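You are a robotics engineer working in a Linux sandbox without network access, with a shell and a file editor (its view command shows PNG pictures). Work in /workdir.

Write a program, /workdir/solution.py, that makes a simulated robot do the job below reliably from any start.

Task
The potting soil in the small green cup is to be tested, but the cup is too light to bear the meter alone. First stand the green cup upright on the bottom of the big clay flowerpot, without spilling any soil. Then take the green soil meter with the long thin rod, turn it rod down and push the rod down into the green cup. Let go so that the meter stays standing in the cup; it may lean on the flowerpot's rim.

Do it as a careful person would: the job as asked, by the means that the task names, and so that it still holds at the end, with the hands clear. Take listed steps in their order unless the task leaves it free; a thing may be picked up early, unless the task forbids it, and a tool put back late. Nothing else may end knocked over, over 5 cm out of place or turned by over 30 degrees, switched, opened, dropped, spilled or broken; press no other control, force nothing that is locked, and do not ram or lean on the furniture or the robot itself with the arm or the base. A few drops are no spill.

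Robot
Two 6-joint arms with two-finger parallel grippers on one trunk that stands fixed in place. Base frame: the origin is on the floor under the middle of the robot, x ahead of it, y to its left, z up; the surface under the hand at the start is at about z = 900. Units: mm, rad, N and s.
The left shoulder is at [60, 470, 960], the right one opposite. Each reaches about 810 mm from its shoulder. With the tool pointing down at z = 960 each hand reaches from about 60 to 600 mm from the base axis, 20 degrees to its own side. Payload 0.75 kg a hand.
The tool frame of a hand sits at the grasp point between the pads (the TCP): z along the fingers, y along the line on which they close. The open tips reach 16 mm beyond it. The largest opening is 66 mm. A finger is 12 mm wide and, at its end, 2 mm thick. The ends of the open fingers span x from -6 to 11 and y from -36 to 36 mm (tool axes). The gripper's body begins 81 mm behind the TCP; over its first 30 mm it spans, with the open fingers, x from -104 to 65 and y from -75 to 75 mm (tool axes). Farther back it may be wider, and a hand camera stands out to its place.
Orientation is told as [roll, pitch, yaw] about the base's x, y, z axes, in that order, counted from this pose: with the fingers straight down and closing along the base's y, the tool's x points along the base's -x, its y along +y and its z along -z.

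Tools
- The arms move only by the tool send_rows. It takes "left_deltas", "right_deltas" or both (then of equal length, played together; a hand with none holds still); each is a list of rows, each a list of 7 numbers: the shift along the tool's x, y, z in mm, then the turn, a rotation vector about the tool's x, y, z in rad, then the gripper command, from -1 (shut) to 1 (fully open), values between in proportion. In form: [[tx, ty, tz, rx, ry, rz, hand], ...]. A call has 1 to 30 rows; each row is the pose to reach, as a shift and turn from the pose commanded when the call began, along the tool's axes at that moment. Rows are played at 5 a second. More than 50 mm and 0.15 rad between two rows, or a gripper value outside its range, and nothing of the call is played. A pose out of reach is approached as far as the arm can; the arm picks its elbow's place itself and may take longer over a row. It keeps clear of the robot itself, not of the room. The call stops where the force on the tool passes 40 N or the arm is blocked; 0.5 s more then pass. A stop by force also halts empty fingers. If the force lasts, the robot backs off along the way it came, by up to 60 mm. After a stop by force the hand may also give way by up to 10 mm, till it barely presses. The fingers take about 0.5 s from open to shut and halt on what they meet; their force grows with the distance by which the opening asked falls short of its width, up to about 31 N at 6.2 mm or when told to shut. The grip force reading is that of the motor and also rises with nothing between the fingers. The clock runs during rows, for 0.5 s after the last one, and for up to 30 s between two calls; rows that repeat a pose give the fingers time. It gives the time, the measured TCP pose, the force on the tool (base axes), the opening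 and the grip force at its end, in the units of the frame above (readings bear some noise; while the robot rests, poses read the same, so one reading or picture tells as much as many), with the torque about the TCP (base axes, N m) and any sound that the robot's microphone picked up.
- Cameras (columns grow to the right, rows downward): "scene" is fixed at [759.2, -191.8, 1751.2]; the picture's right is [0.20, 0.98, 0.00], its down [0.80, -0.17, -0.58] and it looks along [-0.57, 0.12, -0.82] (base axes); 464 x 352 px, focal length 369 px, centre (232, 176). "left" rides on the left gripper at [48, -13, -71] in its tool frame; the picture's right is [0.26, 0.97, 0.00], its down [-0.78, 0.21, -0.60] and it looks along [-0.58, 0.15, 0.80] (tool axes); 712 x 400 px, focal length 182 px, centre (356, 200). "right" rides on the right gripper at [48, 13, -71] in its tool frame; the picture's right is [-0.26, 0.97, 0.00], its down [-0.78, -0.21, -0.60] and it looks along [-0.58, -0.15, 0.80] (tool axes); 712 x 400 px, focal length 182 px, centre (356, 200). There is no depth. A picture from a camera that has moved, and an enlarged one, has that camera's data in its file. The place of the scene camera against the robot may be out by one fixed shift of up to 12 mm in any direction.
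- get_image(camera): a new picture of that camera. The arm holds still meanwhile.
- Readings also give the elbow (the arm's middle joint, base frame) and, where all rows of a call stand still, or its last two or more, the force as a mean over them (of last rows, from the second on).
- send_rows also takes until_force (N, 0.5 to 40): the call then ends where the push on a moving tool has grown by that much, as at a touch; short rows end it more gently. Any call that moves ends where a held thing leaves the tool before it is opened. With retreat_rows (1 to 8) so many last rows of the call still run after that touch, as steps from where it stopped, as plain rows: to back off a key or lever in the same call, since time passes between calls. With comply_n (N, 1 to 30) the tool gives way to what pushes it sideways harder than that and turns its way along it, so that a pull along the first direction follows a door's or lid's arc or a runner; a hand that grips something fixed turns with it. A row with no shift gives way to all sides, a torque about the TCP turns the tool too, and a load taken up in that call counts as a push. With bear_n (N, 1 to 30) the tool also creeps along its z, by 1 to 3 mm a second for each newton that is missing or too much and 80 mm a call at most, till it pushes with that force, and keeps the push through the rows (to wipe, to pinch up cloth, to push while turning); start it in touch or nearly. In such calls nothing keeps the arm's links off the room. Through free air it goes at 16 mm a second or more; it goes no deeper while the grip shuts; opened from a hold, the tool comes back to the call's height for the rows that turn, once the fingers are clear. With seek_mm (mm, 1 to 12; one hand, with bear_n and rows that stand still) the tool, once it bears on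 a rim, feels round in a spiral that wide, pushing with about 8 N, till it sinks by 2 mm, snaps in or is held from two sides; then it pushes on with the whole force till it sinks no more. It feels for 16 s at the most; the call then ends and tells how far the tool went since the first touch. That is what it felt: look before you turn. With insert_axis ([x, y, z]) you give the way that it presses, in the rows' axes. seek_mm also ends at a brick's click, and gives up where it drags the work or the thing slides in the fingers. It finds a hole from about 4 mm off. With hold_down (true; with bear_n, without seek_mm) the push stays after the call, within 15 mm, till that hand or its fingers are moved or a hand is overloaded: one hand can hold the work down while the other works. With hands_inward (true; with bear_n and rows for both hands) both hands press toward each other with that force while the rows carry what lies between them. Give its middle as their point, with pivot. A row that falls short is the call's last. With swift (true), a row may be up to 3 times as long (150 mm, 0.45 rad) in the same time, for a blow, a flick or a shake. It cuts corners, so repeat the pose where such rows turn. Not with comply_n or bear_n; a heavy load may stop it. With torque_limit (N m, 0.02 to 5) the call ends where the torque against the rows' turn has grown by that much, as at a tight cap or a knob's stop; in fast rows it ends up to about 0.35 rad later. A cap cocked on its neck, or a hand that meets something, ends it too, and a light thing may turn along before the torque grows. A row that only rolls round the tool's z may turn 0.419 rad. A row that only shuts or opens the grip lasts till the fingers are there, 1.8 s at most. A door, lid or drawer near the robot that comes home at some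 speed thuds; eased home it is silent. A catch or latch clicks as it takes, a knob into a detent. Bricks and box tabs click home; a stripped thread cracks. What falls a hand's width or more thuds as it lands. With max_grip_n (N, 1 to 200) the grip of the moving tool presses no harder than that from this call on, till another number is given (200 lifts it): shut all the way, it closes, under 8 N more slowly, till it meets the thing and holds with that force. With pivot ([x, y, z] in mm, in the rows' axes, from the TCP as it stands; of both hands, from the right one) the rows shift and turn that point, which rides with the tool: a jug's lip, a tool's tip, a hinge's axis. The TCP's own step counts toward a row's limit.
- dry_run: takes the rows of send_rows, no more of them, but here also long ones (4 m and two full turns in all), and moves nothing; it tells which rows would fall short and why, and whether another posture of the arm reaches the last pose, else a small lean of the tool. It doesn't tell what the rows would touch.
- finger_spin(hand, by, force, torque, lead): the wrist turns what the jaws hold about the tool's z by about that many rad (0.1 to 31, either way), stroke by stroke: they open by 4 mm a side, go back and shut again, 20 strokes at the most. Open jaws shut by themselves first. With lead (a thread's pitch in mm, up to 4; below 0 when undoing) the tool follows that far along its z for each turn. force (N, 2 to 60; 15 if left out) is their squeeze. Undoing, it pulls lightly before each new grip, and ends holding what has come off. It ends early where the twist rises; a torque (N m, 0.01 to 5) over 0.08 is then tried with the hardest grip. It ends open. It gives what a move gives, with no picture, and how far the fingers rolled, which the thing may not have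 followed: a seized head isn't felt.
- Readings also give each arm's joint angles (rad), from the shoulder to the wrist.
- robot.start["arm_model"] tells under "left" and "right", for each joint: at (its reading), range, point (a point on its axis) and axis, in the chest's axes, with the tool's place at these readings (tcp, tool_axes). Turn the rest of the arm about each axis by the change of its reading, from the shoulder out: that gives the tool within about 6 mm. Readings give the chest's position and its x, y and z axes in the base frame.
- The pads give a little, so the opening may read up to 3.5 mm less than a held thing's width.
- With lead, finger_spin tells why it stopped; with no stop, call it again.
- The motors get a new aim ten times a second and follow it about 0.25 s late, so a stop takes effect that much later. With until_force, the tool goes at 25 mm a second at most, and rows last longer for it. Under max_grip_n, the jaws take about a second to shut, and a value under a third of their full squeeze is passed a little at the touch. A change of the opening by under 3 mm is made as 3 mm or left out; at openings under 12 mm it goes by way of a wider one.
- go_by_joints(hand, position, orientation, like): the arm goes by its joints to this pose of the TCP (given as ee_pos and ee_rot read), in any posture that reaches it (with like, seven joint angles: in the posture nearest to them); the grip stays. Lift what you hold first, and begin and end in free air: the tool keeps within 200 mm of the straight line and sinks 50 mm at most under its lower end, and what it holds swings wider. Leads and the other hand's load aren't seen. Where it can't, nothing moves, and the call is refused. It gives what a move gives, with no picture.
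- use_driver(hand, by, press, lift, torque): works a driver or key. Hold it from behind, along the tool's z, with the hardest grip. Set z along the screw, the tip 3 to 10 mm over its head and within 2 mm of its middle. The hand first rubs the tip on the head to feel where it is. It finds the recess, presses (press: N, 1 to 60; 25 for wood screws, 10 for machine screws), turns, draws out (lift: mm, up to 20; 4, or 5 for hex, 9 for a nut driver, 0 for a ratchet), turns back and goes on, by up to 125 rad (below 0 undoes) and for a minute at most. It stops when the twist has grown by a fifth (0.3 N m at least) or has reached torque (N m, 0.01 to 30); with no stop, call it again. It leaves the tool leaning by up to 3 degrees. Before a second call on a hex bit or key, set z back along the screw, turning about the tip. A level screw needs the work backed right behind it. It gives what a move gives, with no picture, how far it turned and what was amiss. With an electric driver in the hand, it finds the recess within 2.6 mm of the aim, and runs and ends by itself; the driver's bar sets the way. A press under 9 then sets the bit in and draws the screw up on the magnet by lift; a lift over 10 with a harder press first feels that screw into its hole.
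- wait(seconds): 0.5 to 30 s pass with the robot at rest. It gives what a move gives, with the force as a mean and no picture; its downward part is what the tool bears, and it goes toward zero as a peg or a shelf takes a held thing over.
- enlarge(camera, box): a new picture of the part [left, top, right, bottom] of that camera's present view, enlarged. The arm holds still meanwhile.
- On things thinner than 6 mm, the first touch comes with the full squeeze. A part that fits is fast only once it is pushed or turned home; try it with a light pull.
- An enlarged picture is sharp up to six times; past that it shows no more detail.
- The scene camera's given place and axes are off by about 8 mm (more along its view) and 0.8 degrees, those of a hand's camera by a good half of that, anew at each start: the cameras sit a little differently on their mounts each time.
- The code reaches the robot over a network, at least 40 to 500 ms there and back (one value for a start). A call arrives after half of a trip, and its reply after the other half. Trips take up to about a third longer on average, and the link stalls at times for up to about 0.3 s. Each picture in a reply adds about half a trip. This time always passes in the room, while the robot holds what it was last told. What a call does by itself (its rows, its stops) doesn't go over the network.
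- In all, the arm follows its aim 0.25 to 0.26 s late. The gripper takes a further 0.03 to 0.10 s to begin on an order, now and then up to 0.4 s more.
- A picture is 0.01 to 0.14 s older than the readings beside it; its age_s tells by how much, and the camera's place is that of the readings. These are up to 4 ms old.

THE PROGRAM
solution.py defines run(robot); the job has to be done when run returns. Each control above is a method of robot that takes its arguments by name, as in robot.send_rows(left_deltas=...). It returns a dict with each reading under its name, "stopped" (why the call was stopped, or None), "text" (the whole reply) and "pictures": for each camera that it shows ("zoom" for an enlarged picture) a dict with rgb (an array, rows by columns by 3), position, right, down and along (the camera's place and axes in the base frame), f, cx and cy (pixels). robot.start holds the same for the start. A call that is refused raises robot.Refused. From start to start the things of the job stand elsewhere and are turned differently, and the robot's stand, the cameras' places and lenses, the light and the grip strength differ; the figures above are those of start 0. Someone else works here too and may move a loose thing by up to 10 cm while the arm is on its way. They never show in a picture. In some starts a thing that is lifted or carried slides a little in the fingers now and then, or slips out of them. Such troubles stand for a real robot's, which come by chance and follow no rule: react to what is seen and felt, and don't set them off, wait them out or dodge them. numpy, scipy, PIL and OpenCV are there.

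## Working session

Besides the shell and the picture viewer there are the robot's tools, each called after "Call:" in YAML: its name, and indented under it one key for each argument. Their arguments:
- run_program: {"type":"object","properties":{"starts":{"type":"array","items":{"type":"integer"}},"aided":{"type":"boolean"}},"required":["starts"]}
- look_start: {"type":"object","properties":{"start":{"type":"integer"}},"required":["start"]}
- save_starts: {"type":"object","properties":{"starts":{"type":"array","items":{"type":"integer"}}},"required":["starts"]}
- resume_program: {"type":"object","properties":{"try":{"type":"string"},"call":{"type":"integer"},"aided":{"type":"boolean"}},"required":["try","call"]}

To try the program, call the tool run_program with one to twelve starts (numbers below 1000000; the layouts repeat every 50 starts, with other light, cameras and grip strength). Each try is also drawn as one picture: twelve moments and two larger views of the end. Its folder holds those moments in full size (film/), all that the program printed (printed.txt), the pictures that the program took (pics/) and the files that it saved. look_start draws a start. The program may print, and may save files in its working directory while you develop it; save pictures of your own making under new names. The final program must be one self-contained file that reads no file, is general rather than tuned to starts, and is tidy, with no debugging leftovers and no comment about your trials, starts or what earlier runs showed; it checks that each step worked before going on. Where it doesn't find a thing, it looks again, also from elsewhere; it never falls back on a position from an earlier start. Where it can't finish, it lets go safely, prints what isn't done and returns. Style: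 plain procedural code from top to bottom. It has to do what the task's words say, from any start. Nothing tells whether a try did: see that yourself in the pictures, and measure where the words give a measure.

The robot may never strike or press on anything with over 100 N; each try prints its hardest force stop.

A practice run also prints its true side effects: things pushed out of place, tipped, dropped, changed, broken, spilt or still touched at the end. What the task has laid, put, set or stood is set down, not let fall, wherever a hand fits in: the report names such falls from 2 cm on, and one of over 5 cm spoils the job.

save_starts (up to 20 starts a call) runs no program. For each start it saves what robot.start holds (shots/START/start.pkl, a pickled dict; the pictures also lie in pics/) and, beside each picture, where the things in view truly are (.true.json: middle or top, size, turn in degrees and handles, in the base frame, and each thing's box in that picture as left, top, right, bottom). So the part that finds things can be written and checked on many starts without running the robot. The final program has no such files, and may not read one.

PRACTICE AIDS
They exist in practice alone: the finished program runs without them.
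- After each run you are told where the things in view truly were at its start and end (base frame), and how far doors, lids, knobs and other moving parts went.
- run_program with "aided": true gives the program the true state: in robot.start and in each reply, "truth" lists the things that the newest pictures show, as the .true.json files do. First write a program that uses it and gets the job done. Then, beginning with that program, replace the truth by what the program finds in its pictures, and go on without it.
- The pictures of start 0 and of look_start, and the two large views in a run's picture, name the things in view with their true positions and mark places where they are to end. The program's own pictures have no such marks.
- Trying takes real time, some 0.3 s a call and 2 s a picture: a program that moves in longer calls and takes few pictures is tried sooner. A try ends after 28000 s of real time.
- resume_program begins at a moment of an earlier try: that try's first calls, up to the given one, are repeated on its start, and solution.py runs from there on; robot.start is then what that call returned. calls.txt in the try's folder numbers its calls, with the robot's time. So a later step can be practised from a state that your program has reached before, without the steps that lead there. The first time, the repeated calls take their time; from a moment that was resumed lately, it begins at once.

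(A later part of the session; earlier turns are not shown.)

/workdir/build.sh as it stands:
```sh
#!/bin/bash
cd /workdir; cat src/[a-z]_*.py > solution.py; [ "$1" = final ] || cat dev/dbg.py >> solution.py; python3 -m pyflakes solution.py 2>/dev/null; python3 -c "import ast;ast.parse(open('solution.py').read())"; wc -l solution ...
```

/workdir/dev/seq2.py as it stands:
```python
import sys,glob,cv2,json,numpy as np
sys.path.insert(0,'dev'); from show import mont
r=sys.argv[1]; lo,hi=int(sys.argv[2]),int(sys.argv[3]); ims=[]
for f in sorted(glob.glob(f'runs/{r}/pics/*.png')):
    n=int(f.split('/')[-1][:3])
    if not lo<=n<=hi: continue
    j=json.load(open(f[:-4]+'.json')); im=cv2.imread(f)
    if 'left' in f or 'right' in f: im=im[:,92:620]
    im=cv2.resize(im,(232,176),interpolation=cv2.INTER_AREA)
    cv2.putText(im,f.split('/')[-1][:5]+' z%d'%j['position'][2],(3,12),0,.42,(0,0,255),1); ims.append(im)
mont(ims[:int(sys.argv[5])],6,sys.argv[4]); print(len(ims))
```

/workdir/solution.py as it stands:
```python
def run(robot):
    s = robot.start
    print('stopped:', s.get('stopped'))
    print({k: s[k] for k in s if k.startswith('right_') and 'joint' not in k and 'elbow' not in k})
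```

Call:
resume_program:
  try: "037_start1041"
  call: 67

```text
start 1041: the program ran to its end; ended at 88 s after 0 calls; force stops 1, the hardest at 40 N; side effects: none; picture: runs/040_start1041/film.png
truly, at the start (base frame, mm): soil cup middle [398.0, 226.0, 943.0], turned -50.0 degrees; clay pot top [311.0, 77.0, 908.0], turned 93.0 degrees; soil moisture meter middle [346.0, -193.0, 911.0], turned -88.0 degrees; clay plant pot middle [311.0, 77.0, 970.0], turned 93.0 degrees; orange half middle [570.0, 30.0, 918.0], turned -90.0 degrees; orange half middle [570.0, 115.0, 918.0], turned -90.0 degrees; orange half middle [570.0, 200.0, 918.0], turned -90.0 degrees; nut cracker ram middle [700.0, -180.0, 1035.0], slid to 0.1 (shut 0.0, open 47.0); lever nut cracker middle [650.0, -180.0, 985.0], turned -90.0 degrees; lemon half middle [660.0, 115.0, 914.0], turned -90.0 degrees; lemon half middle [660.0, 200.0, 914.0], turned -90.0 degrees; nut cracker lever middle [694.0, -210.0, 1152.0], turned to 0.1 degrees (shut 0.0, open 90.0)
truly, at the end (base frame, mm): soil cup middle [311.0, 68.0, 951.0], turned -107.0 degrees; clay pot top [311.0, 77.0, 908.0], turned 93.0 degrees; soil moisture meter middle [355.0, -225.0, 911.0], turned -88.0 degrees; clay plant pot middle [311.0, 77.0, 970.0], turned 93.0 degrees; orange half middle [570.0, 30.0, 918.0], turned -90.0 degrees; nut cracker ram middle [700.0, -180.0, 1035.0], slid to 0.1 (shut 0.0, open 47.0); lever nut cracker middle [650.0, -180.0, 985.0], turned -90.0 degrees; orange half middle [570.0, 115.0, 918.0], turned -90.0 degrees; vacuum jar lid middle [616.0, 641.0, 1011.0], turned to 0.0 degrees (shut 0.0, open 100.0); hand coffee mill middle [640.0, -460.0, 986.0],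 turned -90.0 degrees; lemon half middle [660.0, 115.0, 914.0], turned -90.0 degrees; orange half middle [570.0, 200.0, 918.0], turned -90.0 degrees
truly, parts that move: nut cracker ram slides from 0 (shut) to 47 (open) mm: 0.1 at the start, 0.1 to 0.1 on the way, 0.1 at the end; nut cracker lever turns from 0 (shut) to 90 (open) degrees: 0.1 at the start, 0.1 to 0.1 on the way, 0.1 at the end; vacuum jar lid turns from 0 (shut) to 100 (open) degrees: 0 at the start, 0 to 0 on the way, 0 at the end
stopped: None
{'right_ee_pos': [347.6, -163.9, 1085.7], 'right_ee_rot': [-0.01, 0.608, -1.66], 'right_contact_force': [0.7, 0.5, -8.3], 'right_ft_torque': [0.25, -0.2, -0.15], 'right_grip_width': 65.8, 'right_grasp_force': 0.0}
```

Call:
resume_program:
  try: "037_start1041"
  call: 65

```text
start 1041: the program ran to its end; ended at 84 s after 0 calls; force stops 1, the hardest at 40 N; side effects: none; picture: runs/041_start1041/film.png
truly, at the start (base frame, mm): soil cup middle [398.0, 226.0, 943.0], turned -50.0 degrees; clay pot top [311.0, 77.0, 908.0], turned 93.0 degrees; soil moisture meter middle [346.0, -193.0, 911.0], turned -88.0 degrees; clay plant pot middle [311.0, 77.0, 970.0], turned 93.0 degrees; orange half middle [570.0, 30.0, 918.0], turned -90.0 degrees; orange half middle [570.0, 115.0, 918.0], turned -90.0 degrees; orange half middle [570.0, 200.0, 918.0], turned -90.0 degrees; nut cracker ram middle [700.0, -180.0, 1035.0], slid to 0.1 (shut 0.0, open 47.0); lever nut cracker middle [650.0, -180.0, 985.0], turned -90.0 degrees; lemon half middle [660.0, 115.0, 914.0], turned -90.0 degrees; lemon half middle [660.0, 200.0, 914.0], turned -90.0 degrees; nut cracker lever middle [694.0, -210.0, 1152.0], turned to 0.1 degrees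 (shut 0.0, open 90.0)
truly, at the end (base frame, mm): soil cup middle [311.0, 68.0, 951.0], turned -107.0 degrees; clay pot top [311.0, 77.0, 908.0], turned 93.0 degrees; soil moisture meter middle [355.0, -225.0, 911.0], turned -88.0 degrees; clay plant pot middle [311.0, 77.0, 970.0], turned 93.0 degrees; orange half middle [570.0, 30.0, 918.0], turned -90.0 degrees; lever nut cracker middle [650.0, -180.0, 985.0], turned -90.0 degrees; orange half middle [570.0, 115.0, 918.0], turned -90.0 degrees; nut cracker ram middle [700.0, -180.0, 1035.0], slid to 0.1 (shut 0.0, open 47.0); vacuum jar lid middle [616.0, 641.0, 1011.0], turned to 0.0 degrees (shut 0.0, open 100.0); lemon half middle [660.0, 115.0, 914.0], turned -90.0 degrees; orange half middle [570.0, 200.0, 918.0], turned -90.0 degrees; walnut middle [770.0, -64.0, 915.0], turned -10.0 degrees; walnut middle [770.0, -12.0, 915.0], turned -50.0 degrees
truly, parts that move: nut cracker ram slides from 0 (shut) to 47 (open) mm: 0.1 at the start, 0.1 to 0.1 on the way, 0.1 at the end; nut cracker lever turns from 0 (shut) to 90 (open) degrees: 0.1 at the start, 0.1 to 0.1 on the way, 0.1 at the end; vacuum jar lid turns from 0 (shut) to 100 (open) degrees: 0 at the start, 0 to 0 on the way, 0 at the end
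stopped: stopped in row 1 (right hand): the force on the tool passed its limit at 40 N (the readings are from after the stop); the commanded pose is now the measured one
{'right_ee_pos': [358.8, -163.0, 924.8], 'right_ee_rot': [-0.077, 0.614, -1.684], 'right_contact_force': [-4.4, -1.2, -1.1], 'right_mean force': [-1.56, -3.11, 16.67], 'right_ft_torque': [-0.02, -0.24, -0.04], 'right_grip_width': 60.8, 'right_grasp_force': 0.1}
```

```bash
cd /workdir && ./build.sh final && md5sum solution.py dev/solution_v4.py && python3 dev/seq2.py 037_start1006 1 400 dev/m1.png 60 && python3 dev/seq2.py 037_start1016 1 400 dev/m2.png 60 && python3 dev/seq2.py 037_start1036 1 400 dev/m3.png 60; for d in runs/037_*; do echo $d $(grep -c . $d/calls.txt); done
```

```text
1372 solution.py
46d0e7aeaf457cdd52ac888da267f15a  solution.py
46d0e7aeaf457cdd52ac888da267f15a  dev/solution_v4.py
52
45
52
runs/037_start1002 73
runs/037_start1006 107
runs/037_start1010 74
runs/037_start1016 92
runs/037_start1018 73
runs/037_start1024 72
runs/037_start1028 71
runs/037_start1032 74
runs/037_start1036 105
runs/037_start1041 105
runs/037_start1042 71
runs/037_start1045 75
```

View /workdir/dev/m1.png

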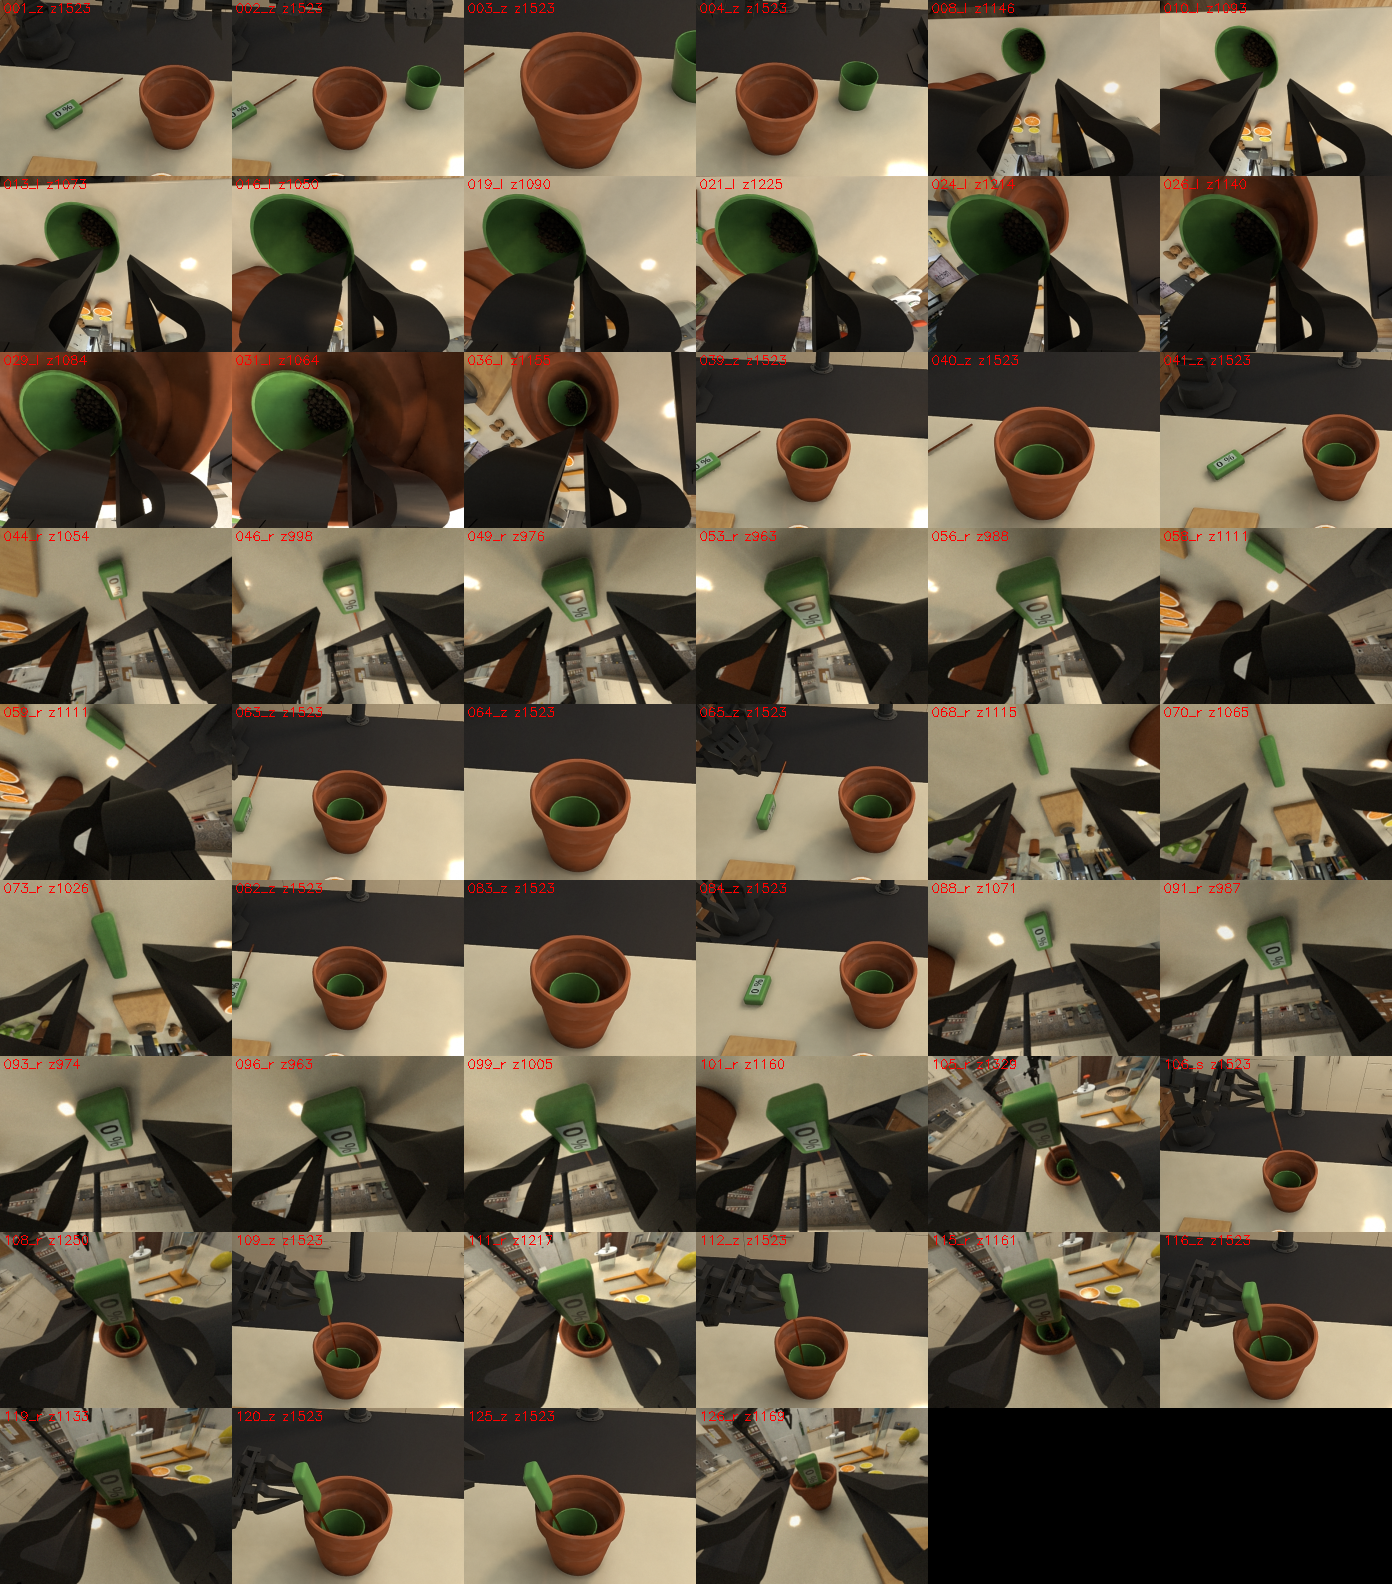

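View /workdir/dev/m2.png

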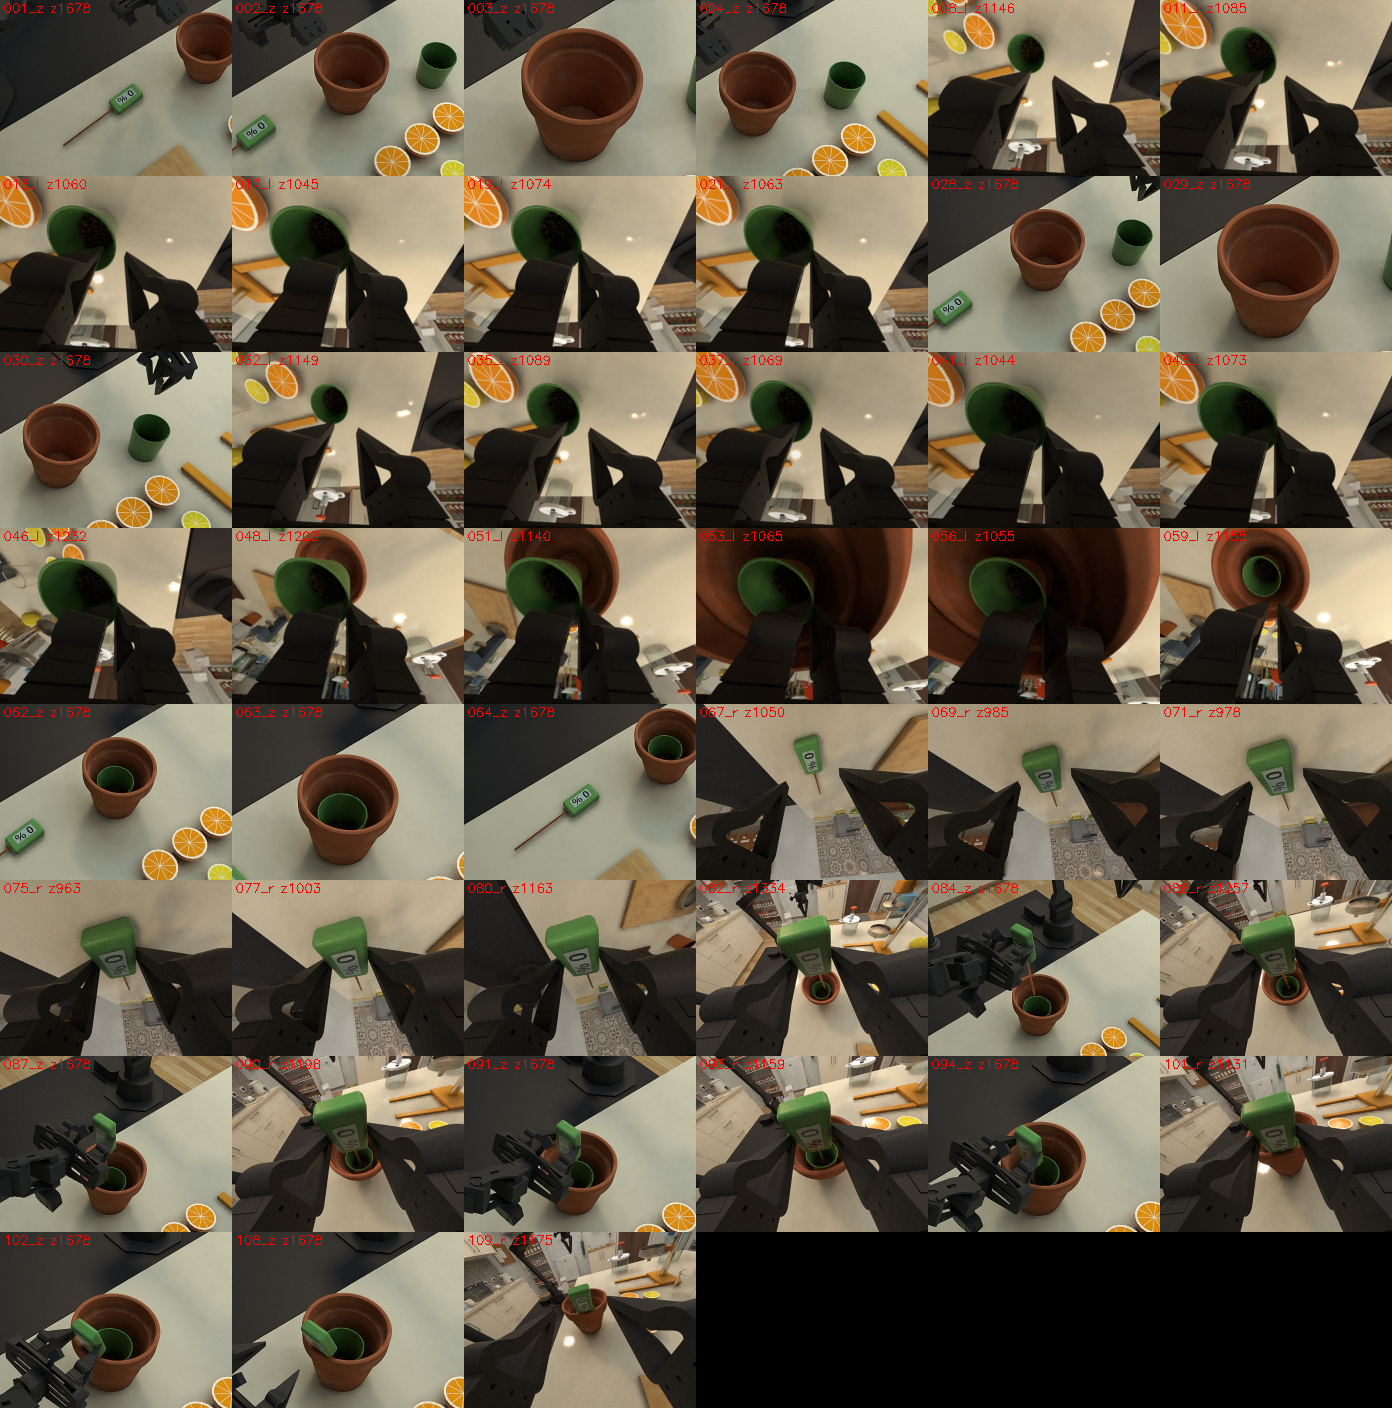

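View /workdir/dev/m3.png

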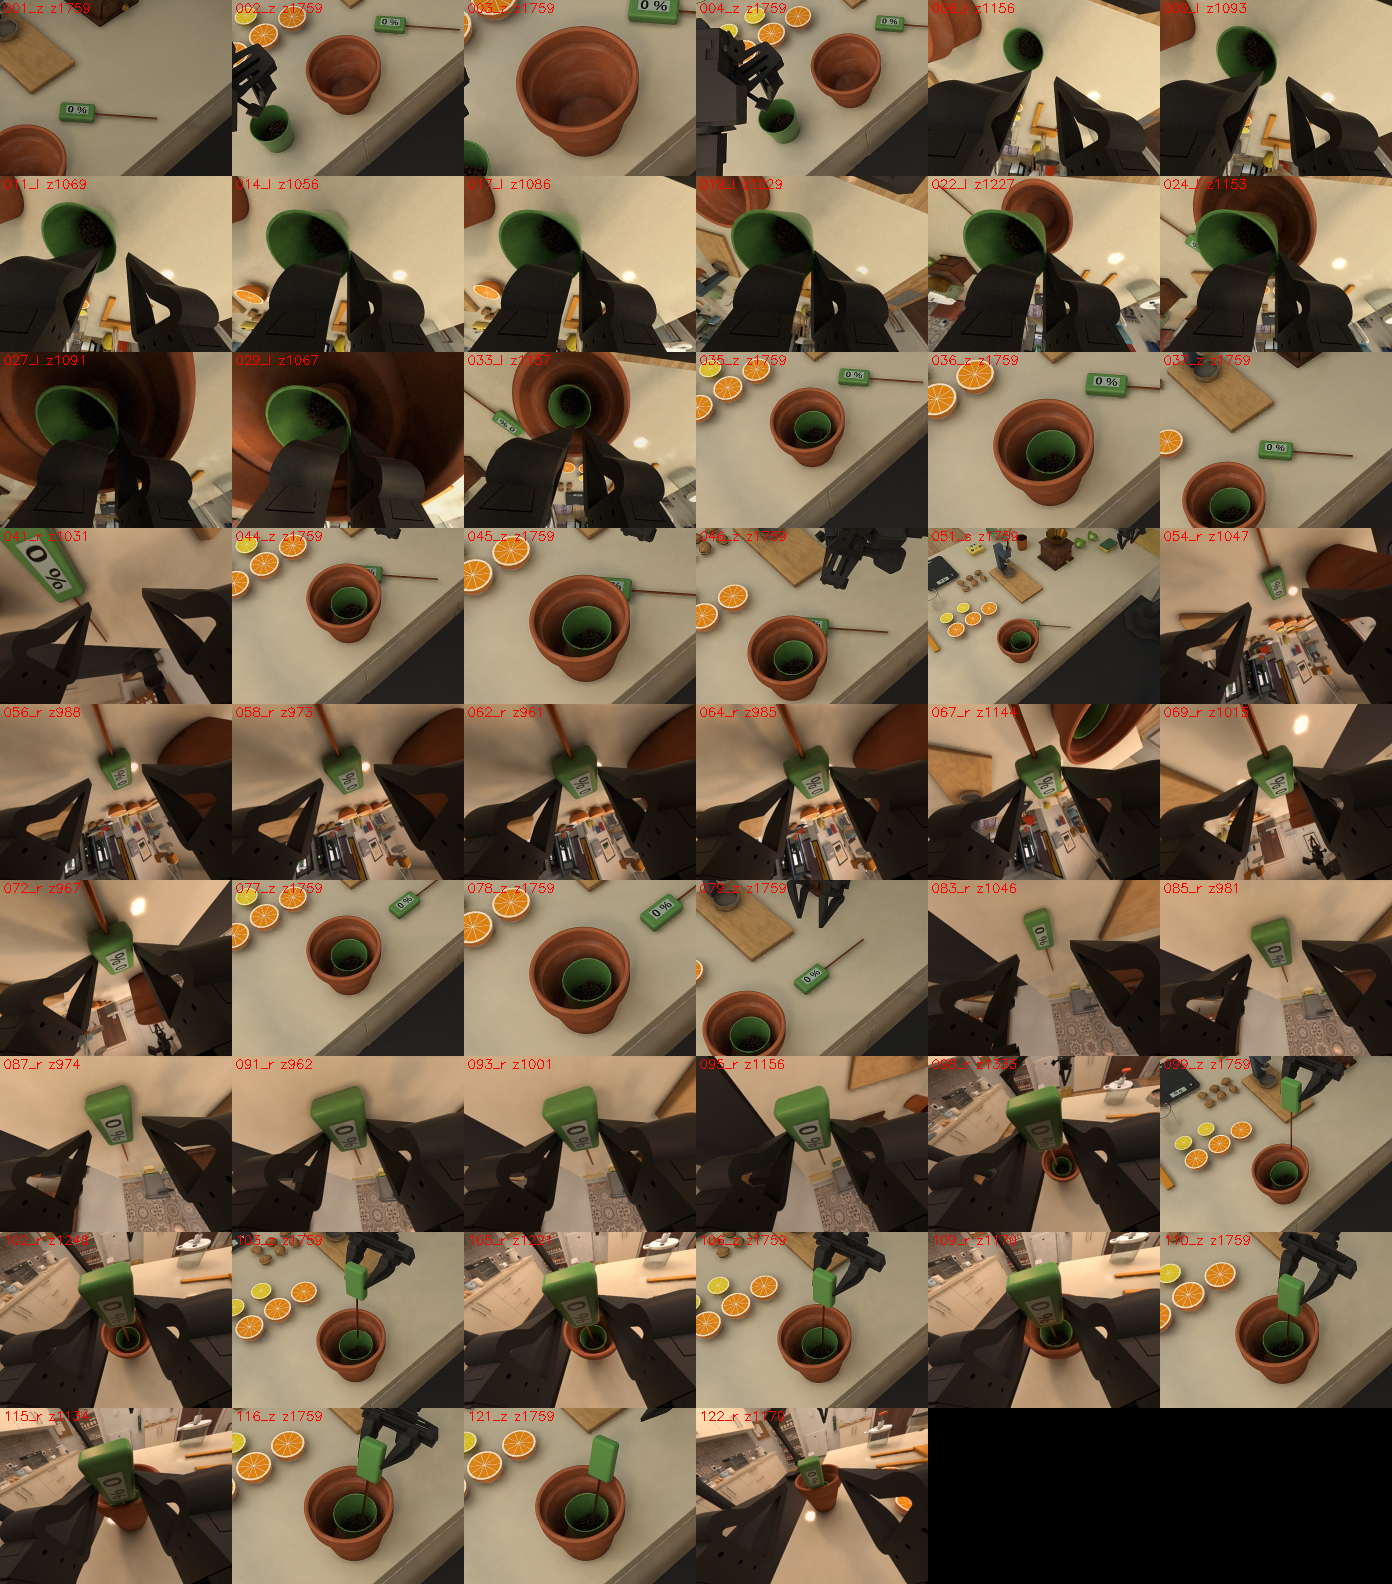

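```bash
cd /workdir && cmp solution.py runs/037_start1002/solution.py && echo "same file as in run 037"; awk 'length>120' solution.py | wc -l; grep -nE "open\(|pickle|imwrite|truth|np\.load|np\.save|dprint|TODO|^class " solution.py; grep -n "print(" solution.py; grep -niE "#.*(trial|start [0-9]|earlier|run [0-9])" solution.py; sed -n 1,35p solution.py
```

```text
same file as in run 037
0
1370:            print("Not done:", shortfall)
1372:    print("Done: the cup stands in the flowerpot, and the meter stands in the cup")
"""Stand the cup of soil in the flowerpot, then stand the soil meter in the cup.

Lengths are in mm, poses are 4 x 4 matrices. Every picture is used to fit the outlines of the known shapes.
The fits feed one running estimate of where the things are and how far the hands and the cameras lie off
their readings. The moves are planned against that estimate and checked in new pictures.
"""
import cv2
import numpy as np
from scipy.optimize import least_squares
from scipy.spatial.transform import Rotation

HANDS = ("left", "right")
OTHER_HAND = {"left": "right", "right": "left"}
TABLE_Z = 900.0
WORK_AREA = ((190, 610), (-470, 520))
FREE_X = (-80.0, 605.0)
EDGE_BERTH = 100.0
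FULL_OPENING, ROD_OPENING, CUP_RELEASE = 66.0, 20.0, 10.0
PICK_OPENING = {"cup": 30.0, "meter": FULL_OPENING}
FIRM_DEPTH = {"cup": 9.0, "meter": 4.0}
LEEWAYS = (0,) * 6 + (6,) * 6  # one for each attempt at a step: how much tighter a way into the pot may be
UP = np.array([0.0, 0.0, 1.0])
TOOL_DOWN = np.diag([-1.0, 1.0, -1.0])

# Pot and cup have their origin in the middle of their foot. The meter has it in the middle of its housing,
# with x toward the rod's tip and z out of the display.
POT_HEIGHT, POT_FLOOR, POT_BORE = 140.0, 8.0, 69.5
CUP_HEIGHT, CUP_FLOOR, CUP_FOOT, CUP_RIM = 87.0, 4.0, 32.6, 39.0
WALLS = {"pot": (([8, 104, 112, 140], [45, 62, 67, POT_BORE]), ([0, 104, 107, 140], [50, 69, 76, 77.5])),
         "cup": (([0, CUP_HEIGHT], [CUP_FOOT - 3, CUP_RIM - 3]), ([0, CUP_HEIGHT], [CUP_FOOT, CUP_RIM]))}
HOUSING = np.array([40.0, 22.0, 11.0])
ROD_TIP = 180.0


# ---------------------------------------------------------------- geometry
```

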